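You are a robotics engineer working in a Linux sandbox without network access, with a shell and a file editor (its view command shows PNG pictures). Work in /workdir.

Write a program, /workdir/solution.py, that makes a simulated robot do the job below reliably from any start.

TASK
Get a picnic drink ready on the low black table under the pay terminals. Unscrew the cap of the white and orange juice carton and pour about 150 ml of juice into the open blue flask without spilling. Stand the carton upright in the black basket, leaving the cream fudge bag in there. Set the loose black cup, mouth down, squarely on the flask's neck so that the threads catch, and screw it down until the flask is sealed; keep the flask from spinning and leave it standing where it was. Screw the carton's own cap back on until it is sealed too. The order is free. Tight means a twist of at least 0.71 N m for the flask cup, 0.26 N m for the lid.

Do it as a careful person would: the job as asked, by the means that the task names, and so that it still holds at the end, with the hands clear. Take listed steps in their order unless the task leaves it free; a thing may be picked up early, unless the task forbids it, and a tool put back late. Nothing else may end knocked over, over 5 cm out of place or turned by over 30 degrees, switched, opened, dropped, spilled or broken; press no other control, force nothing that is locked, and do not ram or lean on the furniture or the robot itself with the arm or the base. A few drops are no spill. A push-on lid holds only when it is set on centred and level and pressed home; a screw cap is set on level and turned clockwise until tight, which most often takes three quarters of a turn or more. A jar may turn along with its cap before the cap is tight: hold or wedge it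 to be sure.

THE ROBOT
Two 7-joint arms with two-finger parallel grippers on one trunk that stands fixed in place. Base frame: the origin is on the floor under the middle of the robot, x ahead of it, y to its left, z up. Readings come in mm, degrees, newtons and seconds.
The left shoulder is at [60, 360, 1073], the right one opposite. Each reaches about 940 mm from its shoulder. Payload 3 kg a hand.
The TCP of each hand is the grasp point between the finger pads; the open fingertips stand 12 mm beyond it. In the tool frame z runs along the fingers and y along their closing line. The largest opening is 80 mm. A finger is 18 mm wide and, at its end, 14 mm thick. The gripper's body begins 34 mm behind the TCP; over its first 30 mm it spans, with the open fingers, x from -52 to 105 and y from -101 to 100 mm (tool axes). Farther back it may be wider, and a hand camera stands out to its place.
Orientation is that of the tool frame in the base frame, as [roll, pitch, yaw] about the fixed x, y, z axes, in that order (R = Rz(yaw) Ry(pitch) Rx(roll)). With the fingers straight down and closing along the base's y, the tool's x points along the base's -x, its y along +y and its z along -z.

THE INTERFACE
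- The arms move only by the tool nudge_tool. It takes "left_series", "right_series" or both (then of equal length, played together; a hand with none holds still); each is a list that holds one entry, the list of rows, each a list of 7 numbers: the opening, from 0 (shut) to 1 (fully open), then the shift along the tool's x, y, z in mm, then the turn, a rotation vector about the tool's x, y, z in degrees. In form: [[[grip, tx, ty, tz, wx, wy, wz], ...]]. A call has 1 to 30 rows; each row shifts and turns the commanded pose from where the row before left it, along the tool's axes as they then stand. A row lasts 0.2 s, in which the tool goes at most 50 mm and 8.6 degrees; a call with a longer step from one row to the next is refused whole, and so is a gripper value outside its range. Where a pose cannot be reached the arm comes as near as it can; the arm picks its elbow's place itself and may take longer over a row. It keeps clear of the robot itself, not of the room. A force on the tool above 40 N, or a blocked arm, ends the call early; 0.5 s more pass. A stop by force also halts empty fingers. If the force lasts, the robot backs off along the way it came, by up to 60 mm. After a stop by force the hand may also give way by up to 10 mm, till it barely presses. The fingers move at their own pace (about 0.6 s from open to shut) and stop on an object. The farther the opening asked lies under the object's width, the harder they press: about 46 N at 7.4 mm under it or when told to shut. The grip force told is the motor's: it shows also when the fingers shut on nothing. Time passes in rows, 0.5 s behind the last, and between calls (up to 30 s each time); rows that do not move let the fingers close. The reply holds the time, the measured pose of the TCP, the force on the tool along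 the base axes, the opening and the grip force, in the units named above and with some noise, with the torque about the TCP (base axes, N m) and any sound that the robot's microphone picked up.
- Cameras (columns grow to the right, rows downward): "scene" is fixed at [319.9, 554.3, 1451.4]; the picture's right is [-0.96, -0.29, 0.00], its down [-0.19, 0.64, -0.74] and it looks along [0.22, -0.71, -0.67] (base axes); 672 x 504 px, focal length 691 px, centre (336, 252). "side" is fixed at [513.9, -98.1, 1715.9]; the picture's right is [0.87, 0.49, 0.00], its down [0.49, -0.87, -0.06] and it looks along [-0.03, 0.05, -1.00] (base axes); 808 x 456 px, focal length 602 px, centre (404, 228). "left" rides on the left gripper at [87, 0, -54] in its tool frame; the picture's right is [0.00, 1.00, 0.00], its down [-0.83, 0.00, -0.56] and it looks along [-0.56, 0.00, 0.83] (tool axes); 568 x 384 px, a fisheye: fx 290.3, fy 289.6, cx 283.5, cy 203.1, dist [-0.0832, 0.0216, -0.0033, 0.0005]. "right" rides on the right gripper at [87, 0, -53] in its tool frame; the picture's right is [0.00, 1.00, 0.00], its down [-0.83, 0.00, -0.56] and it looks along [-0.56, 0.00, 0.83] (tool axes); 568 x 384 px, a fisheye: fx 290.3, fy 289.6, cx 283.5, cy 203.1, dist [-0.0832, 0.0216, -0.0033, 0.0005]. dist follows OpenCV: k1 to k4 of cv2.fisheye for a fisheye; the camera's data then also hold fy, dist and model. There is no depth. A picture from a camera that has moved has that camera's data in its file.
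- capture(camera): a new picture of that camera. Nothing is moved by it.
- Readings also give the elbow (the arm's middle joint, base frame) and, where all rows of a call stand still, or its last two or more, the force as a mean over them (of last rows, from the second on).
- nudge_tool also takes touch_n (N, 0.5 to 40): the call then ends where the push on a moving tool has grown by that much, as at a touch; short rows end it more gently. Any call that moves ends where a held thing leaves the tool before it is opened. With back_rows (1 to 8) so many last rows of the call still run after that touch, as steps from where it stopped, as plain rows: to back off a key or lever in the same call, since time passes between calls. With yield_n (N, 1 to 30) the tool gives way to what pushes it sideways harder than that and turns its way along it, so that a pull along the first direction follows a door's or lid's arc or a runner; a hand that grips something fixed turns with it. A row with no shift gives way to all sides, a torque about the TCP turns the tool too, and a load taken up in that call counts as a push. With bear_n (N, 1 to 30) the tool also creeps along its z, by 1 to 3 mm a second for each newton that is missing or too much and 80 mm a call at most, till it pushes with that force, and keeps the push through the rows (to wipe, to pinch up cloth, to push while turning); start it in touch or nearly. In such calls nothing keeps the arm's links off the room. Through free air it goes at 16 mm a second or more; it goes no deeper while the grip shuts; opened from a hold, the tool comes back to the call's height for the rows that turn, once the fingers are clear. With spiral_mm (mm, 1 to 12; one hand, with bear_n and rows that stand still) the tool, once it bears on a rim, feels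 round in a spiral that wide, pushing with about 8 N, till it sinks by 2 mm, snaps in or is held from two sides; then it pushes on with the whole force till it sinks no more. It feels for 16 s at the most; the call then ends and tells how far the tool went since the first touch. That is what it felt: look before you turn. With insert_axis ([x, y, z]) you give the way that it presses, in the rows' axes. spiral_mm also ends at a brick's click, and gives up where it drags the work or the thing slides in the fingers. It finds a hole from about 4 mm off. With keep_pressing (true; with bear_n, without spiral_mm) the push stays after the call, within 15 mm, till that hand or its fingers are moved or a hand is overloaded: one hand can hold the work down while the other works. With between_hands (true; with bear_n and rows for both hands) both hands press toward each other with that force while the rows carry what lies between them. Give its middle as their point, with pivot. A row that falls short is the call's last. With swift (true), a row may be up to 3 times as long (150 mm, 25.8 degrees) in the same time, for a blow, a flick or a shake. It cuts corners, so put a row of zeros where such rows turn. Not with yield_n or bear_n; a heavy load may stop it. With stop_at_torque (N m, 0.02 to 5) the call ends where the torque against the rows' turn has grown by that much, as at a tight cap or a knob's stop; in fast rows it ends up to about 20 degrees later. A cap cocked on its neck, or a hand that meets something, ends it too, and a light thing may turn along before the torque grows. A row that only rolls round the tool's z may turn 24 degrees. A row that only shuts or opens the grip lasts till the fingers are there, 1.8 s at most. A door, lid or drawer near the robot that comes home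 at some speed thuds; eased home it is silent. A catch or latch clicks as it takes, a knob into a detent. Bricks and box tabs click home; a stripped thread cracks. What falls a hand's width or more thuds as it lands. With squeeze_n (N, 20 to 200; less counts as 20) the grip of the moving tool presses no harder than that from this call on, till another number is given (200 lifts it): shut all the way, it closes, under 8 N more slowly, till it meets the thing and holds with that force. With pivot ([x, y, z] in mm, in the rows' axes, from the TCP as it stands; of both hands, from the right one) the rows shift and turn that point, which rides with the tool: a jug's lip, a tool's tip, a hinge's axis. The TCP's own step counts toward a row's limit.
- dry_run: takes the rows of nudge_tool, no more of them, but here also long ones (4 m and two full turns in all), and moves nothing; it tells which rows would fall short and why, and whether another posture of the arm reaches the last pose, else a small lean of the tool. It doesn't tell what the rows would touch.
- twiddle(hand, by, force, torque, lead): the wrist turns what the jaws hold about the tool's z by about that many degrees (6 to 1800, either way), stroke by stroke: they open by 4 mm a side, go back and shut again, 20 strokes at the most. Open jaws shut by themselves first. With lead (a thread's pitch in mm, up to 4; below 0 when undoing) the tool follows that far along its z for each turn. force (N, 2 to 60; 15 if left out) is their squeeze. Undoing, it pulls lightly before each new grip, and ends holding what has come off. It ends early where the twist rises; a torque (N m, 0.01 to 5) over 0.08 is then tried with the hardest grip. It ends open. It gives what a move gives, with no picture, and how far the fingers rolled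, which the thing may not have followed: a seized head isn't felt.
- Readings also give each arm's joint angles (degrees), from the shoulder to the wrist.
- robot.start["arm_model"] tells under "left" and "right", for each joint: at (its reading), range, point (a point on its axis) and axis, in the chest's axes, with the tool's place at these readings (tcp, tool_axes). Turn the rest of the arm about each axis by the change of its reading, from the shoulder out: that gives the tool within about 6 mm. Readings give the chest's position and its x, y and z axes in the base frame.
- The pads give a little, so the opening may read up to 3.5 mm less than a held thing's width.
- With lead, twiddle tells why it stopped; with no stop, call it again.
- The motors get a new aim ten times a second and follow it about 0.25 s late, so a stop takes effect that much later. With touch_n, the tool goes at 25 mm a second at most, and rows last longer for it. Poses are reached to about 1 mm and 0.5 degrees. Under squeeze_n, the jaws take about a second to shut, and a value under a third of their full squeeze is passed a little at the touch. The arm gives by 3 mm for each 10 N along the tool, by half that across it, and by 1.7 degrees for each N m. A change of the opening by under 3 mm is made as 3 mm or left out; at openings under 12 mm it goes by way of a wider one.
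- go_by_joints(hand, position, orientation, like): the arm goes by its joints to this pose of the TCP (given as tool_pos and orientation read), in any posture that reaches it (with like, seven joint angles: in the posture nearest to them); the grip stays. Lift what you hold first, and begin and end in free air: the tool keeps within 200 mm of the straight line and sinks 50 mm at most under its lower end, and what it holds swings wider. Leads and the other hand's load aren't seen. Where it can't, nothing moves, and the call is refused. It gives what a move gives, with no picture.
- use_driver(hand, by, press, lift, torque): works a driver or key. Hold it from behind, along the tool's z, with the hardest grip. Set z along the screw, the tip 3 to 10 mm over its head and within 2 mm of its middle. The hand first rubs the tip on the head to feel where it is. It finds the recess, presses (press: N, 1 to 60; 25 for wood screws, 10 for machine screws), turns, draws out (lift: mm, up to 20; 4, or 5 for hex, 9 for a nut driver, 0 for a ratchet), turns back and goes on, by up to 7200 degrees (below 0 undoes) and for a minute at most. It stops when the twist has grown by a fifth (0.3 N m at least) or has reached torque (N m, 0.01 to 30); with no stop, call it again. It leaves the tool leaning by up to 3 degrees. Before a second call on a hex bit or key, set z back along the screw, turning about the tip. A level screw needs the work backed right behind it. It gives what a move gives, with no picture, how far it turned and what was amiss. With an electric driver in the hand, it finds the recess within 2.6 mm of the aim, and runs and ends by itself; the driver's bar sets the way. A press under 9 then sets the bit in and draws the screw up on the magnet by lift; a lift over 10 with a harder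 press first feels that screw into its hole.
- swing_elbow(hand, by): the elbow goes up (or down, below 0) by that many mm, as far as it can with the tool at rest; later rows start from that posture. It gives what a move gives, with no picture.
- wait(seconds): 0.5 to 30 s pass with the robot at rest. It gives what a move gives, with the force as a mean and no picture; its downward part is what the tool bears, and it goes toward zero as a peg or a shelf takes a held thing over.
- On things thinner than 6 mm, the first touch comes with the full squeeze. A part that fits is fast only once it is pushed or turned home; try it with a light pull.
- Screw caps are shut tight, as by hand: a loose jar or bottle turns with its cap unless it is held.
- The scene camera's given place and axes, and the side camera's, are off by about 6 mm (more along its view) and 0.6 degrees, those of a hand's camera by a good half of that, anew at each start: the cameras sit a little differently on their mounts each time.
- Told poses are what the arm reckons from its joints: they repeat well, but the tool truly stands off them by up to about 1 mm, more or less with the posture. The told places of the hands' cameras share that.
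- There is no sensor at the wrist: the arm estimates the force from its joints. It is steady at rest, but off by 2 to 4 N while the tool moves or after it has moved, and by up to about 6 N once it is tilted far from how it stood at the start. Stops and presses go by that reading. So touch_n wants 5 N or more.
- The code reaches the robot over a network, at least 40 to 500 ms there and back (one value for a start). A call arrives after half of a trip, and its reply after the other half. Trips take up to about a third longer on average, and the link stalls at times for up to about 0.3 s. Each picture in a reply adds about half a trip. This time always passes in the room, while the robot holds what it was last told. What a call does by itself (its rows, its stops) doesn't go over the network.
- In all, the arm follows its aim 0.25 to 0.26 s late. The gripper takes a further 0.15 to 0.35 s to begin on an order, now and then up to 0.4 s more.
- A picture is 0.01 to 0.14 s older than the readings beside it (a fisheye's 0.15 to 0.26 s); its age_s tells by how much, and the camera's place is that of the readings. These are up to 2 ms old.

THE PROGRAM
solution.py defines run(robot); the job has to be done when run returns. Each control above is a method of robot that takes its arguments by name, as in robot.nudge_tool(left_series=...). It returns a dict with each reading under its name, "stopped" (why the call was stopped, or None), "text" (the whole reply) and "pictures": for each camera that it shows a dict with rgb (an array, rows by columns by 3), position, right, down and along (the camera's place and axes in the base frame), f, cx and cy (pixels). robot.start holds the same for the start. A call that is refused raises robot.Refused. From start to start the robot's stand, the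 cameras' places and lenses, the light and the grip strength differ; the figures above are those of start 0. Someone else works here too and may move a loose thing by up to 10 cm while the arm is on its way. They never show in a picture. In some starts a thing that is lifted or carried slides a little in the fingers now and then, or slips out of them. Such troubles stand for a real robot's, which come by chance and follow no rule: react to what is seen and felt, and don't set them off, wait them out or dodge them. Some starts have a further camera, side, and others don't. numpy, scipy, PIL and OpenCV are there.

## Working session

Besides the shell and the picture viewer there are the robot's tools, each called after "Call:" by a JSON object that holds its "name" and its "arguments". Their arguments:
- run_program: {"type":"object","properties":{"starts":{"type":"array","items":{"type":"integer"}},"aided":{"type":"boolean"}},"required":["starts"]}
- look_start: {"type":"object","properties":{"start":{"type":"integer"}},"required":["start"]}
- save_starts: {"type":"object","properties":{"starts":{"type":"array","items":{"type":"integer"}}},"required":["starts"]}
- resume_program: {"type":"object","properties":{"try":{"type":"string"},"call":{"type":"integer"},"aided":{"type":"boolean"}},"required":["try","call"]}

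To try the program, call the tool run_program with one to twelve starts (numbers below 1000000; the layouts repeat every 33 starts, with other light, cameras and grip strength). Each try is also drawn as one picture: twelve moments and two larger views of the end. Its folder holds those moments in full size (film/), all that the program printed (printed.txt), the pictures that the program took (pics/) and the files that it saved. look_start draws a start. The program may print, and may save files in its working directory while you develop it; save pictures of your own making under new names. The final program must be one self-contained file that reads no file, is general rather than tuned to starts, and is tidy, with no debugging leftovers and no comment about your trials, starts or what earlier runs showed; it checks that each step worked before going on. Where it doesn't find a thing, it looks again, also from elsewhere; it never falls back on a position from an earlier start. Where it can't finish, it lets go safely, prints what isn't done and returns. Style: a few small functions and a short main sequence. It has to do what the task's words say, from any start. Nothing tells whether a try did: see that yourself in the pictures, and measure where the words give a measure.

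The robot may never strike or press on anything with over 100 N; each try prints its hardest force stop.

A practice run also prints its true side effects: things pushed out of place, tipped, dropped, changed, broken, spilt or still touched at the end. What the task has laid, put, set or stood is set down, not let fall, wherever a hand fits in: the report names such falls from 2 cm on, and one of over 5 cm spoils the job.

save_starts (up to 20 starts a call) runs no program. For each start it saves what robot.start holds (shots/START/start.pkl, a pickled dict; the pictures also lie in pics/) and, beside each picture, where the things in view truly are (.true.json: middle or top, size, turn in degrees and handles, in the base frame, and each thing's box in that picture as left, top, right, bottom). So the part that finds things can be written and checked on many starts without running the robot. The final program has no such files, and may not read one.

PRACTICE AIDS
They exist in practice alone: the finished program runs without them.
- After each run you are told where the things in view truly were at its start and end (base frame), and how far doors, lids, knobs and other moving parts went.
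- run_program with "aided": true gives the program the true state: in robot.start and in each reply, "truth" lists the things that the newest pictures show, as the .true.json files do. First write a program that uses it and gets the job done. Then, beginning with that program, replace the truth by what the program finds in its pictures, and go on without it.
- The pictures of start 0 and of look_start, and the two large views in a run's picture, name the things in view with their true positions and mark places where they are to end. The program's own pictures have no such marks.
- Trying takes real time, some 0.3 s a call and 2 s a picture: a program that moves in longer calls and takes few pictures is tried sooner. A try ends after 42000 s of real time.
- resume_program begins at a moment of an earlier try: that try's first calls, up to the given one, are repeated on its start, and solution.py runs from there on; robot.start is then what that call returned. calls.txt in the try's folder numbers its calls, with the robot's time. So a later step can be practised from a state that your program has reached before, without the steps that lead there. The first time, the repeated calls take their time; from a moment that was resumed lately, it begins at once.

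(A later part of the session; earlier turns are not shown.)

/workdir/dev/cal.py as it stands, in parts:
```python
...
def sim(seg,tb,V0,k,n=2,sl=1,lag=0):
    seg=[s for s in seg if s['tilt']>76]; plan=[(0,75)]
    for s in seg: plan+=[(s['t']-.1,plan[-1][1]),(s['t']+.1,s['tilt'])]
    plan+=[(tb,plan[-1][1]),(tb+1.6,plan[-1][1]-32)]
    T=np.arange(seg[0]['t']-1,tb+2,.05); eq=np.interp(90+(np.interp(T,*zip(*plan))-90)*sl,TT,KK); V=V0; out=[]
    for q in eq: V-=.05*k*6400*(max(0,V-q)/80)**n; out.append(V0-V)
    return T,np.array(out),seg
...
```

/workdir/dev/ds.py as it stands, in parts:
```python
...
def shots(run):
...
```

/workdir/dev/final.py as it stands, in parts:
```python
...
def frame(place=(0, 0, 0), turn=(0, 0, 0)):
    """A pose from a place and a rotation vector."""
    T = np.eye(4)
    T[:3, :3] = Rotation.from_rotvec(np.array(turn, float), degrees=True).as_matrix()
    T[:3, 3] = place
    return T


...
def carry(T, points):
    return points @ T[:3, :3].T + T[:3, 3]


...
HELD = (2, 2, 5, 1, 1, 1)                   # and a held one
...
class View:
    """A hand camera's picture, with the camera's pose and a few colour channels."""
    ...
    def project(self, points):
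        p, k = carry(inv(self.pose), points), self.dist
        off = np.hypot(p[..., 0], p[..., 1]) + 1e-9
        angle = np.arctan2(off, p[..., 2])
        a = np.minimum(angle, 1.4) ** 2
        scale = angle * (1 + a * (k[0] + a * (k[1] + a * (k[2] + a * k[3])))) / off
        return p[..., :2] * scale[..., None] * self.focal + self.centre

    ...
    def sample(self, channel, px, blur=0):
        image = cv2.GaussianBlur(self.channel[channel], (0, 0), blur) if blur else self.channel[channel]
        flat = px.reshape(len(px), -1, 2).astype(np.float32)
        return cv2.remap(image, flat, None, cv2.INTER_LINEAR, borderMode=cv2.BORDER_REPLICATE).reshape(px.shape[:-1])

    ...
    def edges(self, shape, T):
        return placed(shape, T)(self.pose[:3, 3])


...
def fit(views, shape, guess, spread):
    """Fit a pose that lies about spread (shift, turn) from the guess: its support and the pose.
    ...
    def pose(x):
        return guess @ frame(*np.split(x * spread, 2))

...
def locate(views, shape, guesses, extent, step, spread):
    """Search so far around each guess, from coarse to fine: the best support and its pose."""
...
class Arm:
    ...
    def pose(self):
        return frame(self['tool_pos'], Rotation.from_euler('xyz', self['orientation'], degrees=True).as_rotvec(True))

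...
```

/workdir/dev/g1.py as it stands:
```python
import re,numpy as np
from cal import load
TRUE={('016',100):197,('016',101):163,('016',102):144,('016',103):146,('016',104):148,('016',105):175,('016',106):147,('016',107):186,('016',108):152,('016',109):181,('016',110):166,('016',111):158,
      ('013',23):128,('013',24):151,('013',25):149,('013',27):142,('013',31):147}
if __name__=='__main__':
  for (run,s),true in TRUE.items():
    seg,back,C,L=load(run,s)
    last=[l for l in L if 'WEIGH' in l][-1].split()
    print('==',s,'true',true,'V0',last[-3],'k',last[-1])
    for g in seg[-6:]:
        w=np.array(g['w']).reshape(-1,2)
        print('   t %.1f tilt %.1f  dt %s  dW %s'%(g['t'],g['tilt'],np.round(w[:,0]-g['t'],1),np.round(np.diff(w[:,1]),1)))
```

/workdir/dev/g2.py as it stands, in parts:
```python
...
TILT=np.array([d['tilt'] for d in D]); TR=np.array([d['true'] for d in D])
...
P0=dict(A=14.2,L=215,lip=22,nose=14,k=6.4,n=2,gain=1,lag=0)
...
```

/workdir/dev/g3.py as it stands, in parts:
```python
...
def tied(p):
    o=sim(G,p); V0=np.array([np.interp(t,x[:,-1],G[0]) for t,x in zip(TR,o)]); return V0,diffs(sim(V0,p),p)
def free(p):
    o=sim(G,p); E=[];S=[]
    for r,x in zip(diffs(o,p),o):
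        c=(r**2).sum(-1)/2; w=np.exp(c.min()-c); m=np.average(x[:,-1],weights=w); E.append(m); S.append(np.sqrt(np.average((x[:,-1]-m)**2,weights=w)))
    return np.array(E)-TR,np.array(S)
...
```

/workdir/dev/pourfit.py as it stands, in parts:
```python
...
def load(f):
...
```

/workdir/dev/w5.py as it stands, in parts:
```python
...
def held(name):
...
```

View /workdir/dev/peer018b.png

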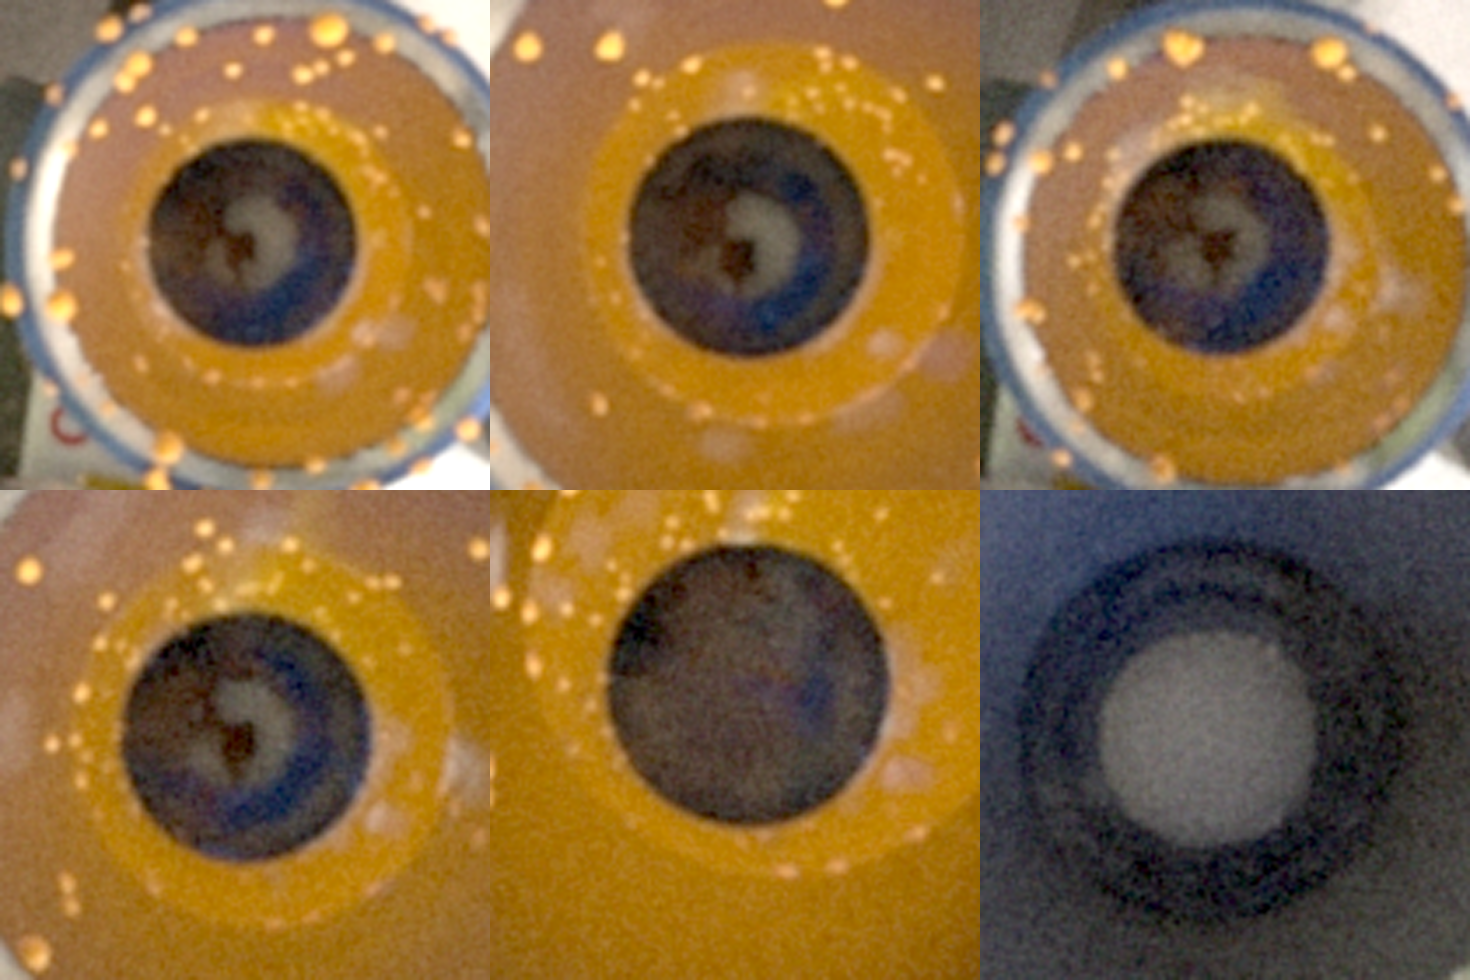

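```bash
cd /workdir/dev; cat > l1.py <<'E'
import pickle,cv2,numpy as np,sys
from final import *
from scipy.optimize import least_squares
np.set_printoptions(precision=2,suppress=True,linewidth=200)
def shot(run,n):
    d='../runs/'+run
    s=[s for s in pickle.load(open(d+'/shots.pkl','rb')) if s['n']==n][0]
    p=dict(s['pic'],rgb=cv2.imread(d+'/c%03d_%s.png'%(n,s['side']))[...,::-1].copy()); v=View(p,s['mend']); v.rgb=p['rgb']; v.s=s; return v
def unproj(v,px):
    q=(px-v.centre)/v.focal; r=norm(q,axis=-1); k=v.dist; t=r.copy()
    for i in range(10): a=t*t; t=r/(1+a*(k[0]+a*(k[1]+a*(k[2]+a*k[3]))))
    d=np.c_[q/r[:,None]*np.sin(t)[:,None],np.cos(t)]; return d@v.pose[:3,:3].T
def disc(v,ch,c0,r0,gamma=1,sign=1):
    f=(v.rgb/255.)**gamma; r,g,b=cv2.split(f.astype(np.float32)); v.channel['t']=dict(r=r,rb=r-b,l=r+g+b)[ch]*sign
    a=np.radians(np.arange(0,360,2)); n=np.c_[np.cos(a),np.sin(a)]; c=np.array(c0,float)
    for reach in(9,4,3):
        o=np.arange(-reach,reach+.01,.25); P=c+n[:,None]*(r0+o)[:,None]; val=v.sample('t',P,.7); st=val[:,4:]-val[:,:-4]; oo=o[2:-2]
        i=st.argmax(1); w=np.maximum(st-.5*st.max(1,keepdims=True),0)*(abs(oo-oo[i][:,None])<2); off=(w*oo).sum(1)/(w.sum(1)+1e-9); E=c+n*(r0+off)[:,None]
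        x=least_squares(lambda x:norm(E-x[:2],axis=1)-x[2],[*c,r0],loss='cauchy',f_scale=.3); c,r0=x.x[:2],x.x[2]
    d=unproj(v,E); q=d[:,:2]/-d[:,2:]
    y=least_squares(lambda x:(norm(q-x[:2],axis=1)-x[2])*290,[*q.mean(0),.1],loss='cauchy',f_scale=.3)
    return y.x,r0,np.median(abs(y.fun))
if __name__=='__main__':
  for ch,gm in(('r',1),('rb',1),('r',2.2),('rb',2.2)):
    print(ch,gm)
    for run,L in(('018_start100',((149,287,203,30),(151,290,201,34))),('018_start102',((109,285,203,31),(111,286,204,35),(113,289,189,40),(115,288,175,38),(117,288,203,38)))):
        A=[]
        for n,*c,r in L:
            v=shot(run,n); y,rp,res=disc(v,ch,c,r,gm); A.append((v.pose[2,3]-555,1/y[2]))
            print('  ',run,n,'cam z %.1f rpx %.2f res %.2f  z(R=30) %.1f'%(v.pose[2,3]-555,rp,res,v.pose[2,3]-555-30/y[2]),v.pose[:2,3]+y[:2]*30/y[2])
        A=np.array(A); p=np.polyfit(A[:,1],A[:,0],1); print('   R,z',p,A[:,0]-np.polyval(p,A[:,1]))
    v=shot('017_start102',50); y,rp,res=disc(v,'l',(281,204),31,gm,-1); print('  empty cam z %.1f rpx %.2f z(30) %.1f'%(v.pose[2,3]-555,rp,v.pose[2,3]-555-30/y[2]),1/y[2])
E
python3 l1.py
```

```text
r 1
   018_start100 149 cam z 352.6 rpx 30.26 res 0.08  z(R=30) 66.4 [618.95 -95.24]
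   018_start100 151 cam z 313.2 rpx 34.80 res 0.10  z(R=30) 64.9 [619.44 -95.3 ]
   R,z [31.19 55.06] [-0.  0.]
   018_start102 109 cam z 352.4 rpx 31.30 res 0.12  z(R=30) 75.9 [ 619.85 -195.28]
   018_start102 111 cam z 313.9 rpx 35.99 res 0.14  z(R=30) 73.7 [ 619.48 -195.34]
   018_start102 113 cam z 282.5 rpx 40.75 res 0.19  z(R=30) 71.2 [ 616.62 -207.08]
   018_start102 115 cam z 298.7 rpx 38.13 res 0.24  z(R=30) 73.3 [ 616.93 -206.  ]
   018_start102 117 cam z 298.3 rpx 38.13 res 0.17  z(R=30) 71.8 [ 616.89 -208.16]
   R,z [32.07 56.87] [-0.13  0.25 -0.27  0.84 -0.69]
  empty cam z 474.3 rpx 31.69 z(30) 289.4 6.16390109556482
rb 1
   018_start100 149 cam z 352.6 rpx 30.51 res 0.16  z(R=30) 68.9 [618.94 -95.06]
   018_start100 151 cam z 313.2 rpx 34.99 res 0.15  z(R=30) 66.2 [619.52 -95.18]
   R,z [32.18 48.28] [-0. -0.]
   018_start102 109 cam z 352.4 rpx 31.55 res 0.14  z(R=30) 78.1 [ 619.82 -195.23]
   018_start102 111 cam z 313.9 rpx 36.23 res 0.16  z(R=30) 75.4 [ 619.33 -195.2 ]
   018_start102 113 cam z 282.5 rpx 40.99 res 0.19  z(R=30) 72.4 [ 616.45 -206.93]
   018_start102 115 cam z 298.7 rpx 38.45 res 0.16  z(R=30) 75.8 [ 616.74 -205.4 ]
   018_start102 117 cam z 298.3 rpx 38.42 res 0.23  z(R=30) 73.6 [ 616.72 -208.14]
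   R,z [32.37 56.57] [-0.15 -0.01 -0.74  1.64 -0.74]
  empty cam z 474.3 rpx 31.69 z(30) 289.4 6.16390109556482
r 2.2
   018_start100 149 cam z 352.6 rpx 30.92 res 0.14  z(R=30) 72.6 [618.99 -95.27]
   018_start100 151 cam z 313.2 rpx 35.44 res 0.09  z(R=30) 69.4 [619.48 -95.28]
   R,z [32.63 48.07] [0. 0.]
   018_start102 109 cam z 352.4 rpx 32.05 res 0.16  z(R=30) 82.4 [ 619.95 -195.37]
   018_start102 111 cam z 313.9 rpx 36.70 res 0.16  z(R=30) 78.5 [ 619.53 -195.39]
   018_start102 113 cam z 282.5 rpx 41.43 res 0.25  z(R=30) 74.8 [ 616.72 -206.93]
   018_start102 115 cam z 298.7 rpx 38.64 res 0.37  z(R=30) 76.4 [ 616.93 -205.91]
   018_start102 117 cam z 298.3 rpx 38.79 res 0.19  z(R=30) 75.7 [ 616.93 -208.16]
   R,z [33.77 48.45] [-0.03  0.44  0.27  0.02 -0.69]
  empty cam z 474.3 rpx 31.82 z(30) 289.0 6.178274168356689
rb 2.2
   018_start100 149 cam z 352.6 rpx 31.00 res 0.11  z(R=30) 73.3 [618.99 -95.21]
   018_start100 151 cam z 313.2 rpx 35.49 res 0.09  z(R=30) 69.8 [619.48 -95.25]
   R,z [32.98 45.61] [0. 0.]
   018_start102 109 cam z 352.4 rpx 32.12 res 0.12  z(R=30) 83.0 [ 619.88 -195.35]
   018_start102 111 cam z 313.9 rpx 36.77 res 0.13  z(R=30) 78.9 [ 619.49 -195.38]
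   018_start102 113 cam z 282.5 rpx 41.48 res 0.19  z(R=30) 75.0 [ 616.69 -206.92]
   018_start102 115 cam z 298.7 rpx 38.75 res 0.18  z(R=30) 77.4 [ 616.9  -205.61]
   018_start102 117 cam z 298.3 rpx 38.91 res 0.17  z(R=30) 76.4 [ 616.87 -208.19]
   R,z [33.84 48.54] [-0.1   0.25 -0.13  0.52 -0.54]
  empty cam z 474.3 rpx 31.82 z(30) 289.0 6.178274168356689
```

```bash
cd /workdir/dev; cat cal.py | head -30; cat > g4.py <<'E'
import g1
g1.TRUE.update({('018',100):130,('018',102):150})
from g3 import *
p=dict(P0,k=10,n=1.5,lip=26)
V0,R=tied(p); print(V0.round()); e,s=free(p); print((e+TR).round(),s.round())
V0[-2]=V0[0]; V0[-1]=V0[2]; print(sim(V0,p)[:,-1].round()); print(TILT.max(1))
E
python3 g4.py; grep "WEIGH\|TIP\|POURED" ../runs/016_start100/log.txt | tail -24 | cut -c1-90; sed -n '/TIP 151.75/,/TIP 167/p' ../runs/018_start100/log.txt | grep "track\|nudge\|locate" | cut -c1-150
```

```text
import re,sys,numpy as np
from scipy.optimize import least_squares
np.set_printoptions(precision=1,suppress=True,linewidth=220)
def load(run,s):
    L=open(f'/workdir/runs/{run}_start{s}/log.txt').read().split('\n'); seg=[]; last=None
    for i,l in enumerate(L):
        a=l.split()
        if not a: continue
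        if a[0]=='TIP': seg.append(dict(t=float(a[1]),tilt=float(a[2]),w=[],rows=last[1]))
        elif a[0]=='WEIGH' and seg: seg[-1]['w'].append((float(a[1]),float(a[3])))
        elif a[0]=='POURED': back=last; break
        elif a[0][0]=='#' and 'nudge_tool' in l: last=(float(a[1][2:]),int(re.search(r"series': (\d+)",l).group(1)),int(a[0][1:]))
    C={int(l.split()[0]):float(l.split()[1]) for l in open(f'/workdir/runs/{run}_start{s}/calls.txt') if l[0].isdigit()}
    return seg,back,C,L
def kept(t,sl=1): return 14.2*np.clip(22+sl*np.linspace(14,229,100)/np.tan(np.radians(t)),0,66).mean()
TT=np.arange(50,125,.1); KK=np.array([kept(t) for t in TT])
def sim(seg,tb,V0,k,n=2,sl=1,lag=0):
    seg=[s for s in seg if s['tilt']>76]; plan=[(0,75)]
    for s in seg: plan+=[(s['t']-.1,plan[-1][1]),(s['t']+.1,s['tilt'])]
    plan+=[(tb,plan[-1][1]),(tb+1.6,plan[-1][1]-32)]
    T=np.arange(seg[0]['t']-1,tb+2,.05); eq=np.interp(90+(np.interp(T,*zip(*plan))-90)*sl,TT,KK); V=V0; out=[]
    for q in eq: V-=.05*k*6400*(max(0,V-q)/80)**n; out.append(V0-V)
    return T,np.array(out),seg
def resid(seg,tb,V0,k,gain=1,n=2,sl=1,lag=0):
    T,out,seg=sim(seg,tb,V0,k,n,sl); R=[]
    for s in seg:
        w=np.array(s['w'])
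        if len(w)<2: continue
        r=w[:,1]-gain*np.interp(w[:,0]-lag,T,out); R.append(r-r.mean())
    return R,out[-1]
[321. 358. 433. 425. 444. 308. 406. 362. 446. 349. 312. 446. 327. 453. 394. 361. 402. 329. 426.]
[195. 161. 154. 156. 154. 186. 154. 162. 153. 175. 180. 155. 141. 148. 150. 153. 152. 164. 155.] [ 7. 10.  9.  8.  8.  9. 10. 10.  9.  9.  8.  9. 10. 10.  8.  8. 10. 14.  9.]
[197. 163. 144. 146. 148. 175. 147. 186. 152. 181. 166. 158. 128. 151. 149. 142. 147. 123. 157.]
[100.6  96.8  94.1  94.4  93.8  99.8  94.9  97.9  93.8  98.2  99.   93.8  96.8  93.2  95.5  96.3  95.2  97.1  94.3]
   WEIGH 129.95 89.1 -340.2 poured 26.73 V0 414.21 k 1.28
   WEIGH 131.45 89.1 -335.29 poured 21.57 V0 397.26 k 1.26
   WEIGH 132.95 89.1 -338.24 poured 4.14 V0 275.51 k 1.28
   WEIGH 134.55 89.1 -337.25 poured 2.13 V0 259.77 k 1.28
   TIP 135.25 91.5
   WEIGH 137.15 91.5 -216.67 poured 7.76 V0 259.77 k 1.28
   WEIGH 138.55 91.5 -220.59 poured 0.56 V0 199.75 k 1.28
   WEIGH 140.05 91.5 -223.53 poured 0.14 V0 192.84 k 1.28
   WEIGH 141.55 91.5 -225.49 poured 0.09 V0 190.7 k 1.28
   TIP 142.25 94.9
   WEIGH 144.05 94.9 -249.02 poured 5.59 V0 190.7 k 1.28
   WEIGH 145.55 94.9 -232.35 poured 37.14 V0 276.62 k 1.36
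   WEIGH 147.05 94.9 -223.53 poured 45.43 V0 275.78 k 1.36
   WEIGH 148.45 94.9 -217.65 poured 50.62 V0 273.68 k 1.37
   TIP 149.15 97.2
   WEIGH 150.95 97.2 -258.82 poured 76.11 V0 273.68 k 1.37
   WEIGH 152.55 97.2 -243.14 poured 91.12 V0 275.3 k 1.38
   WEIGH 154.05 97.2 -231.37 poured 101.16 V0 276.79 k 1.36
   WEIGH 155.65 97.2 -224.51 poured 108.45 V0 276.02 k 1.37
   TIP 156.35 100.6
   WEIGH 157.95 100.6 -142.16 poured 126.48 V0 276.02 k 1.37
   WEIGH 159.25 100.6 -127.45 poured 135.95 V0 276.55 k 1.37
   WEIGH 160.55 100.6 -118.63 poured 143.09 V0 276.97 k 1.36
   POURED 149.7
   track carton_shape support 0.52 foot [664.2, 142.7, 846.4] moved [0.3, -0.5, -0.6] z [-17.3, -98.5, 0.7]
   locate carton_shape 9 support 0.52 foot [664.1, 142.8, 846.4] yaw -9.95 z [-17.3, -98.5, 0.7] moved 10.42
   track carton_shape support 0.53 foot [664.1, 142.8, 846.2] moved [0.2, -0.1, -0.7] z [-17.3, -98.5, 0.9]
   locate carton_shape 9 support 0.52 foot [664.0, 142.8, 846.2] yaw -9.92 z [-17.2, -98.5, 0.8] moved 10.11
   track carton_shape support 0.51 foot [664.2, 142.7, 846.2] moved [0.3, -0.1, -0.8] z [-17.3, -98.5, 0.8]
   locate carton_shape 9 support 0.51 foot [664.2, 142.7, 846.2] yaw -9.98 z [-17.3, -98.5, 0.8] moved 10.05
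   track carton_shape support 0.49 foot [664.1, 142.8, 846.0] moved [0.2, 0.1, -0.8] z [-17.3, -98.5, 0.9]
   locate carton_shape 9 support 0.5 foot [664.0, 142.8, 846.1] yaw -9.93 z [-17.2, -98.5, 0.8] moved 9.91
#112 t=158.9 w=680 r nudge_tool {'right_series': 2} -> [630.6, -0.1, 851.2] tilt 92.9 gw 64.4 gf 25.2 F [2.5, 1.4, -3.0] Mz -0.01 -0.24 
   track carton_shape support 0.5 foot [664.1, 142.5, 858.8] moved [0.4, 0.3, -0.3] z [-17.2, -98.4, -4.8]
   locate carton_shape 9 support 0.5 foot [664.1, 142.5, 858.9] yaw -9.94 z [-17.2, -98.4, -4.8] moved 9.62
   track carton_shape support 0.48 foot [664.2, 142.4, 859.1] moved [0.2, -0.1, -0.6] z [-17.3, -98.4, -4.8]
   locate carton_shape 9 support 0.5 foot [657.2, 136.3, 858.8] yaw -9.49 z [-16.5, -98.5, -4.9] moved 18.25
#116 t=161.5 w=774 r nudge_tool {'right_series': 2} -> [634.7, 6.0, 852.1] tilt 92.9 gw 64.4 gf 25.0 F [3.8, 0.7, -1.5] Mz 0.0 -0.11 
   track carton_shape support 0.48 foot [661.2, 142.8, 859.2] moved [-1.5, 0.7, -0.4] z [-16.2, -98.6, -5.0]
   locate carton_shape 9 support 0.64 foot [659.0, 140.4, 858.9] yaw -9.25 z [-16.0, -98.6, -5.0] moved 12.86
   track carton_shape support 0.55 foot [660.3, 141.7, 859.0] moved [-1.1, 1.7, -0.2] z [-16.2, -98.6, -4.9]
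   locate carton_shape 9 support 0.63 foot [659.3, 140.4, 858.9] yaw -9.36 z [-16.2, -98.6, -4.9] moved 10.21
   track carton_shape support 0.6 foot [659.7, 140.2, 859.0] moved [-1.9, 0.2, -0.2] z [-16.4, -98.5, -4.9]
   locate carton_shape 9 support 0.62 foot [659.1, 140.1, 858.9] yaw -9.36 z [-16.2, -98.6, -4.9] moved 10.55
   track carton_shape support 0.54 foot [660.5, 141.8, 859.1] moved [-0.9, 2.0, -0.1] z [-16.2, -98.5, -5.0]
   locate carton_shape 9 support 0.61 foot [659.3, 140.1, 859.0] yaw -9.4 z [-16.3, -98.5, -5.0] moved 10.24
#125 t=168.3 w=1018 r nudge_tool {'right_series': 2} -> [637.9, 7.5, 854.4] tilt 94.8 gw 64.4 gf 25.7 F [1.3, 0.1, -1.7] Mz 0.0 -0.08 
```

```bash
cd /workdir/dev; sed -n '/STEP pour/,/TIP 1[12]/p' ../runs/018_start100/log.txt | grep -v "WEIGH\|TEXT\| wait " | sed 's/; vacuum.*//; s/; black.*//' | cut -c1-190 | head -90
```

```text
== STEP pour
#25 t=71.3 w=238 r nudge_tool {'right_series': 9} -> [559.3, 181.4, 856.4] tilt 0.4 gw 64.1 gf 24.5 F [1.8, 0.9, -2.2] Mz 0.0 -0.04 
#26 t=71.3 w=239 r capture {'camera': 'right'} -> [559.3, 181.4, 856.4] tilt 0.4 gw 64.1 gf 24.5 F [1.8, 0.9, -2.2] Mz 0.0 -0.04 
      T juice carton [568.0, 181.0, 789.0] yaw -179.0 tilt 1 z [672.0, 906.0]
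   track carton_shape support 0.07 foot [568.6, 182.3, 710.4] moved [-0.1, -0.5, -0.2] z [0.0, -1.0, 100.0]
   locate carton_shape 9 support 0.65 foot [569.0, 182.1, 670.6] yaw 0.8 z [-0.1, -0.4, 100.0] moved 29.96
#27 t=72.8 w=243 r nudge_tool {'right_series': 3} -> [560.8, 179.4, 856.3] tilt 0.1 gw 64.1 gf 25.2 F [2.2, 0.8, -3.3] Mz -0.01 -0.09 
#28 t=79.4 w=261 r nudge_tool {'right_series': 30, 'touch_n': 6} -> [561.1, 179.2, 802.0] tilt 0.1 gw 64.1 gf 24.3 F [2.1, 1.3, -1.6] Mz -0.01 0.03 
#29 t=86.0 w=279 r nudge_tool {'right_series': 30, 'touch_n': 6} -> [560.8, 179.4, 748.1] tilt 0.1 gw 64.1 gf 24.4 F [3.2, 1.5, -1.1] Mz -0.02 -0.04 
#30 t=88.2 w=287 r nudge_tool {'right_series': 9, 'touch_n': 6} -> [561.5, 180.4, 738.8] tilt 0.1 gw 64.1 gf 24.4 F [2.4, 0.7, -2.0] Mz -0.01 0.01 STOP stopped in row 8 (right hand): the for
#31 t=89.4 w=291 r nudge_tool {'right_series': 1} -> [560.8, 179.4, 738.7] tilt 0.0 gw 79.9 gf 0.0 F [2.0, 1.2, 0.9] Mz -0.01 -0.2 
#32 t=91.0 w=295 r nudge_tool {'right_series': 5} -> [500.8, 178.8, 739.1] tilt 0.0 gw 79.9 gf 0.1 F [3.3, 1.1, 0.9] Mz -0.02 -0.03 
#33 t=92.6 w=299 r nudge_tool {'right_series': 5} -> [486.0, 180.5, 845.1] tilt 0.1 gw 79.9 gf 0.0 F [2.3, 1.3, 0.9] Mz 0.0 -0.12 
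#34 t=92.6 w=300 r capture {'camera': 'right'} -> [486.0, 180.5, 845.1] tilt 0.1 gw 79.9 gf 0.0 F [2.3, 1.3, 0.9] Mz 0.0 -0.12 
      T juice carton [570.0, 179.0, 672.0] yaw -180.0 tilt 0 z [556.0, 789.0]
   locate carton_shape 1 support 1.0 foot [570.2, 181.5, 556.9] yaw 0.67 z [0.0, 0.0, 100.0] moved 4.07
   locate carton_shape 27 support 1.0 foot [570.2, 181.5, 557.0] yaw 0.63 z [-0.0, -0.0, 100.0] moved 4.15
#35 t=94.5 w=303 r nudge_tool {'right_series': 4} -> [511.5, 180.8, 763.3] tilt 0.0 gw 79.9 gf 0.0 F [2.3, 0.8, 1.3] Mz 0.04 -0.2 
#36 t=94.5 w=304 r capture {'camera': 'right'} -> [511.5, 180.8, 763.3] tilt 0.0 gw 79.9 gf 0.0 F [2.3, 0.8, 1.3] Mz 0.04 -0.2 
      T juice carton [570.0, 179.0, 672.0] yaw -180.0 tilt 0 z [556.0, 789.0]
   locate carton_shape 1 support 0.93 foot [570.3, 180.5, 556.2] yaw 0.71 z [-0.4, 0.1, 100.0] moved 1.31
   locate carton_shape 27 support 0.92 foot [570.3, 180.4, 556.2] yaw 0.68 z [-0.4, 0.1, 100.0] moved 1.35
#37 t=96.9 w=310 r nudge_tool {'right_series': 7} -> [561.4, 180.7, 700.9] tilt 0.0 gw 79.9 gf 0.0 F [1.9, 1.2, 1.7] Mz 0.04 -0.13 
#38 t=98.5 w=314 r nudge_tool {'right_series': 1, 'squeeze_n': 28} -> [561.6, 180.8, 701.2] tilt 0.0 gw 64.4 gf 26.0 F [1.2, 0.6, 4.0] Mz 0.04 -0.12 
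#39 t=98.5 w=315 r capture {'camera': 'right'} -> [561.6, 180.8, 701.2] tilt 0.0 gw 64.4 gf 26.0 F [1.2, 0.6, 4.0] Mz 0.04 -0.12 
      T juice carton [570.0, 180.0, 672.0] yaw -179.0 tilt 0 z [556.0, 789.0]
   track carton_shape support 0.72 foot [571.4, 180.2, 554.9] moved [2.0, -0.7, -1.2] z [-0.8, 0.4, 100.0]
#40 t=101.1 w=323 r nudge_tool {'right_series': 9} -> [561.5, 180.9, 856.0] tilt 0.0 gw 64.4 gf 24.6 F [2.9, 1.3, -2.9] Mz 0.02 -0.08 
#41 t=101.1 w=324 r capture {'camera': 'right'} -> [561.5, 180.9, 856.0] tilt 0.0 gw 64.4 gf 24.6 F [2.9, 1.3, -2.9] Mz 0.02 -0.08 
      T juice carton [570.0, 179.0, 827.0] yaw -179.0 tilt 0 z [710.0, 944.0]
   track carton_shape support 0.66 foot [571.4, 180.4, 709.8] moved [1.9, -1.0, 0.1] z [-0.6, 0.5, 100.0]
#42 t=102.8 w=328 r nudge_tool {'right_series': 5} -> [501.5, 179.8, 856.2] tilt 0.0 gw 64.4 gf 25.0 F [4.0, 1.0, -2.9] Mz 0.05 -0.14 
#43 t=104.2 w=333 l nudge_tool {'left_series': 4} -> [681.3, 397.2, 928.9] tilt 90.0 gw 25.9 gf 53.1 F [0.3, 0.4, -1.0] Mz 0.01 -0.14 
#44 t=104.2 w=334 l capture {'camera': 'left'} -> [681.3, 397.2, 928.9] tilt 90.0 gw 25.9 gf 53.1 F [0.3, 0.4, -1.0] Mz 0.01 -0.14 
      T juice carton [510.0, 178.0, 827.0] yaw -179.0 tilt 0 z [710.0, 944.0]
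   track lid_shape support 0.98 foot [680.2, 392.2, 918.3] moved [-0.7, -0.0, -1.3] z [11.0, 40.6, 90.7]
   locate flask_shape 1 support 0.8 foot [618.2, -99.5, 554.9] yaw 0.02 z [0.0, 0.0, 100.0] moved 5.23
   locate flask_shape 9 support 0.81 foot [618.2, -99.7, 554.9] yaw -0.01 z [0.0, 0.0, 100.0] moved 5.4
#45 t=108.2 w=345 r nudge_tool {'right_series': 15} -> [562.2, 34.4, 813.5] tilt 49.5 gw 64.4 gf 24.8 F [2.2, 1.9, -1.3] Mz -0.03 -0.11 
#46 t=108.2 w=346 r capture {'camera': 'right'} -> [562.2, 34.4, 813.5] tilt 49.5 gw 64.4 gf 24.8 F [2.2, 1.9, -1.3] Mz -0.03 -0.11 
      T juice carton [574.0, 54.0, 795.0] yaw 170.0 tilt 49 z [692.0, 897.0]
   track carton_shape support 0.63 foot [591.0, 142.2, 718.4] moved [1.4, -0.5, -0.5] z [-13.6, -74.5, 65.3]
   locate mouth_shape 1 support 0.94 foot [622.4, -95.1, 555.0] yaw -0.63 z [-0.0, 0.0, 100.0] moved 6.07
   locate mouth_shape 9 support 0.94 foot [622.4, -95.1, 555.0] yaw -0.6 z [-0.0, 0.0, 100.0] moved 6.08
#47 t=110.5 w=353 r nudge_tool {'right_series': 7} -> [630.9, 4.7, 813.1] tilt 55.4 gw 64.4 gf 25.0 F [2.2, 2.9, -2.2] Mz -0.04 -0.41 
#48 t=110.5 w=354 r capture {'camera': 'right'} -> [630.9, 4.7, 813.1] tilt 55.4 gw 64.4 gf 25.0 F [2.2, 2.9, -2.2] Mz -0.04 -0.41 
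      T juice carton [643.0, 25.0, 797.0] yaw 169.0 tilt 55 z [701.0, 892.0]
   track carton_shape support 0.62 foot [661.2, 121.1, 729.5] moved [0.9, -1.3, -1.2] z [-14.9, -80.7, 57.2]
   locate carton_shape 9 support 0.58 foot [661.1, 121.0, 729.4] yaw -10.68 z [-14.9, -80.6, 57.2] moved 10.42
#50 t=111.9 w=359 r capture {'camera': 'right'} -> [630.8, 4.8, 813.2] tilt 55.4 gw 64.4 gf 25.1 F [2.2, 2.9, -2.0] Mz -0.04 -0.42 
      T juice carton [643.0, 26.0, 797.0] yaw 169.0 tilt 55 z [702.0, 892.0]
   track carton_shape support 0.63 foot [660.9, 121.1, 729.6] moved [1.2, -1.0, -1.0] z [-14.8, -80.7, 57.2]
#52 t=113.1 w=363 r capture {'camera': 'right'} -> [630.8, 4.8, 813.2] tilt 55.4 gw 64.4 gf 24.6 F [2.0, 2.8, -2.1] Mz -0.04 -0.4 
      T juice carton [643.0, 26.0, 797.0] yaw 169.0 tilt 55 z [702.0, 892.0]
   track carton_shape support 0.61 foot [660.8, 121.1, 729.5] moved [1.1, -0.9, -1.1] z [-14.8, -80.7, 57.2]
   locate carton_shape 9 support 0.61 foot [660.9, 121.0, 729.6] yaw -10.68 z [-14.8, -80.7, 57.2] moved 10.16
#54 t=114.5 w=368 r capture {'camera': 'right'} -> [630.8, 4.8, 813.2] tilt 55.4 gw 64.4 gf 25.2 F [2.0, 3.0, -2.3] Mz -0.04 -0.42 
      T juice carton [643.0, 26.0, 797.0] yaw 169.0 tilt 55 z [702.0, 892.0]
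   track carton_shape support 0.62 foot [660.9, 121.0, 729.5] moved [1.2, -1.0, -1.1] z [-14.8, -80.6, 57.2]
   locate carton_shape 9 support 0.61 foot [661.0, 121.0, 729.5] yaw -10.64 z [-14.9, -80.6, 57.3] moved 10.21
#56 t=115.9 w=373 r capture {'camera': 'right'} -> [630.8, 4.8, 813.2] tilt 55.4 gw 64.4 gf 25.2 F [2.2, 2.8, -2.2] Mz -0.04 -0.41 
      T juice carton [643.0, 26.0, 797.0] yaw 169.0 tilt 55 z [702.0, 892.0]
   track carton_shape support 0.63 foot [660.9, 121.0, 729.5] moved [1.2, -1.0, -1.1] z [-14.8, -80.6, 57.3]
#58 t=119.0 w=382 r nudge_tool {'right_series': 6} -> [630.8, -3.1, 831.2] tilt 72.0 gw 64.4 gf 25.5 F [2.5, 0.5, -3.8] Mz -0.04 -0.09 
   TIP 118.45 72.0
```

```bash
cd /workdir/dev; sed -n '/TIP 151.75/,/TIP 174/p' ../runs/018_start100/log.txt | grep -v "WEIGH\|TEXT\| wait " | sed 's/; vacuum.*//; s/; black.*//' | cut -c1-150 | tail -42; cat draw.py | head -30
```

```text
#115 t=160.3 w=733 r capture {'camera': 'right'} -> [630.7, -0.1, 851.5] tilt 92.9 gw 64.4 gf 25.0 F [2.2, 1.5, -2.9] Mz 0.0 -0.23 
      T juice carton [644.0, 26.0, 853.0] yaw 170.0 tilt 93 z [813.0, 893.0]
   track carton_shape support 0.48 foot [664.2, 142.4, 859.1] moved [0.2, -0.1, -0.6] z [-17.3, -98.4, -4.8]
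   locate carton_shape 9 support 0.5 foot [657.2, 136.3, 858.8] yaw -9.49 z [-16.5, -98.5, -4.9] moved 18.25
#116 t=161.5 w=774 r nudge_tool {'right_series': 2} -> [634.7, 6.0, 852.1] tilt 92.9 gw 64.4 gf 25.0 F [3.8, 0.7, -1.5] Mz 0.0 -0.11 
   TIP 160.95 92.9
#117 t=161.5 w=780 r capture {'camera': 'right'} -> [634.7, 6.0, 852.1] tilt 92.9 gw 64.4 gf 25.0 F [3.8, 0.7, -1.5] Mz 0.0 -0.11 
      T juice carton [648.0, 32.0, 854.0] yaw 170.0 tilt 93 z [814.0, 894.0]
   track carton_shape support 0.48 foot [661.2, 142.8, 859.2] moved [-1.5, 0.7, -0.4] z [-16.2, -98.6, -5.0]
   locate carton_shape 9 support 0.64 foot [659.0, 140.4, 858.9] yaw -9.25 z [-16.0, -98.6, -5.0] moved 12.86
#119 t=162.9 w=832 r capture {'camera': 'right'} -> [634.7, 6.0, 852.2] tilt 92.9 gw 64.4 gf 25.4 F [3.6, 0.6, -1.4] Mz 0.0 -0.11 
      T juice carton [648.0, 32.0, 854.0] yaw 170.0 tilt 93 z [814.0, 894.0]
   track carton_shape support 0.55 foot [660.3, 141.7, 859.0] moved [-1.1, 1.7, -0.2] z [-16.2, -98.6, -4.9]
   locate carton_shape 9 support 0.63 foot [659.3, 140.4, 858.9] yaw -9.36 z [-16.2, -98.6, -4.9] moved 10.21
#121 t=164.3 w=883 r capture {'camera': 'right'} -> [634.7, 6.0, 852.2] tilt 92.9 gw 64.4 gf 25.1 F [3.5, 0.8, -1.2] Mz 0.0 -0.11 
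      T juice carton [648.0, 32.0, 854.0] yaw 170.0 tilt 93 z [814.0, 894.0]
   track carton_shape support 0.6 foot [659.7, 140.2, 859.0] moved [-1.9, 0.2, -0.2] z [-16.4, -98.5, -4.9]
   locate carton_shape 9 support 0.62 foot [659.1, 140.1, 858.9] yaw -9.36 z [-16.2, -98.6, -4.9] moved 10.55
#123 t=165.7 w=938 r capture {'camera': 'right'} -> [634.7, 6.0, 852.2] tilt 92.9 gw 64.4 gf 25.4 F [3.5, 0.8, -1.4] Mz -0.01 -0.13 
      T juice carton [648.0, 32.0, 854.0] yaw 170.0 tilt 93 z [814.0, 894.0]
   track carton_shape support 0.54 foot [660.5, 141.8, 859.1] moved [-0.9, 2.0, -0.1] z [-16.2, -98.5, -5.0]
   locate carton_shape 9 support 0.61 foot [659.3, 140.1, 859.0] yaw -9.4 z [-16.3, -98.5, -5.0] moved 10.24
#125 t=168.3 w=1018 r nudge_tool {'right_series': 2} -> [637.9, 7.5, 854.4] tilt 94.8 gw 64.4 gf 25.7 F [1.3, 0.1, -1.7] Mz 0.0 -0.08 
   TIP 167.75 94.8
#126 t=168.3 w=1024 r capture {'camera': 'right'} -> [637.9, 7.5, 854.4] tilt 94.8 gw 64.4 gf 25.7 F [1.3, 0.1, -1.7] Mz 0.0 -0.08 
      T juice carton [651.0, 33.0, 858.0] yaw 170.0 tilt 95 z [814.0, 901.0]
   track carton_shape support 0.55 foot [663.7, 143.4, 865.7] moved [-0.8, 2.4, -0.2] z [-16.2, -98.4, -8.1]
   locate carton_shape 9 support 0.55 foot [663.6, 143.4, 865.8] yaw -9.33 z [-16.1, -98.4, -8.1] moved 7.87
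#128 t=169.7 w=1081 r capture {'camera': 'right'} -> [638.0, 7.5, 854.8] tilt 94.8 gw 64.4 gf 24.9 F [1.5, 0.4, -1.2] Mz -0.01 -0.11 
      T juice carton [651.0, 34.0, 858.0] yaw 170.0 tilt 95 z [814.0, 902.0]
   track carton_shape support 0.47 foot [664.6, 143.1, 866.7] moved [-1.4, 0.2, -0.2] z [-16.6, -98.3, -8.4]
   locate carton_shape 9 support 0.59 foot [662.8, 141.7, 866.0] yaw -9.44 z [-16.3, -98.3, -8.2] moved 12.21
#130 t=171.1 w=1135 r capture {'camera': 'right'} -> [637.9, 7.5, 854.8] tilt 94.8 gw 64.4 gf 25.2 F [1.3, 0.4, -1.3] Mz 0.0 -0.11 
      T juice carton [651.0, 34.0, 858.0] yaw 170.0 tilt 95 z [814.0, 902.0]
   track carton_shape support 0.54 foot [663.7, 143.4, 866.5] moved [-0.8, 2.0, 0.0] z [-16.2, -98.3, -8.3]
   locate carton_shape 9 support 0.6 foot [662.7, 142.0, 866.1] yaw -9.37 z [-16.2, -98.3, -8.2] moved 9.91
#132 t=172.5 w=1188 r capture {'camera': 'right'} -> [638.0, 7.4, 854.8] tilt 94.8 gw 64.4 gf 25.2 F [1.7, 0.2, -1.2] Mz -0.01 -0.1 
      T juice carton [651.0, 34.0, 858.0] yaw 170.0 tilt 95 z [814.0, 902.0]
   track carton_shape support 0.5 foot [664.2, 144.2, 866.3] moved [-0.8, 2.7, -0.1] z [-16.1, -98.4, -8.2]
   locate carton_shape 9 support 0.62 foot [662.5, 141.8, 866.1] yaw -9.36 z [-16.2, -98.3, -8.2] moved 10.45
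#134 t=174.9 w=1272 r nudge_tool {'right_series': 2} -> [636.7, 7.1, 857.5] tilt 97.1 gw 64.4 gf 24.7 F [2.1, 0.5, -2.7] Mz -0.01 -0.09 
   TIP 174.35 97.1
import sys; sys.path.insert(0,'/workdir/dev')
from kin import *; from geo import *; from mont import mont
def overlay(p,arms,scale=2):
    im=cv2.resize(p['rgb'][:,:,::-1],None,fx=scale,fy=scale)
    for h,v in arms:
        for k,S in spheres(h,v).items():
            for s in S:
                z=(s[:3]-p['position'])@p['along']
                if z<80: continue
                uv=project(p,s[:3])*scale
                cv2.circle(im,(int(uv[0]),int(uv[1])),int(s[3]*p['f']/z*scale),(0,0,255),1)
    return im
```

```bash
cd /workdir/dev; cat > l2.py <<'E'
from l1 import *
def ov(v,shape,Ts,sc=2):
    im=cv2.resize(v.rgb[...,::-1],None,fx=sc,fy=sc,interpolation=cv2.INTER_CUBIC)
    for T,col in zip(Ts,((0,255,0),(255,0,255),(255,255,0))):
        for pts,*_ in v.edges(shape,T):
            for p in v.project(pts[:,0]): cv2.circle(im,tuple(np.round((p+.5)*sc-.5).astype(int).tolist()),1,col,-1)
    return im
if __name__=='__main__':
    v=shot('018_start100',39); G=inv(v.s['pose'])@frame((570,180,556),.7*Z); s,T=fit([v],carton_shape,v.s['pose']@G,HELD); G=frame(carry(inv(v.s['pose'])@T,233*Z)-carry(G,233*Z))@G
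    ims=[]
    for n in (39,115,119,128):
        v=shot('018_start100',n); held=v.s['pose']@G
        s,T=locate([v],carton_shape,[held@frame(u*Z) for u in range(-50,31,10)],(2,2,4),2,HELD); s0,T0=fit([v],carton_shape,held,HELD)
        print(n,s0,carry(inv(v.s['pose'])@T0,233*Z),s,carry(inv(v.s['pose'])@T,233*Z),carry(G,233*Z))
        ims.append(ov(v,carton_shape,[T0,T],1.5))
    cv2.imwrite('m1.png',np.vstack([np.hstack(ims[:2]),np.hstack(ims[2:])]))
E
python3 l2.py
```

```text
39 0.7302631578947368 [86.72 -0.29  8.03] 0.7236842105263158 [86.72 -0.29  8.03] [86.72 -0.31  8.04]
115 0.5 [86.6  -0.7   8.28] 0.4868421052631579 [86.6  -0.68  8.28] [86.72 -0.31  8.04]
119 0.46357615894039733 [86.82 -0.32  8.4 ] 0.5 [93.76 -0.12  4.73] [86.72 -0.31  8.04]
128 0.45394736842105265 [86.52 -0.5   8.37] 0.4752475247524752 [93.88 -0.22  4.42] [86.72 -0.31  8.04]
```

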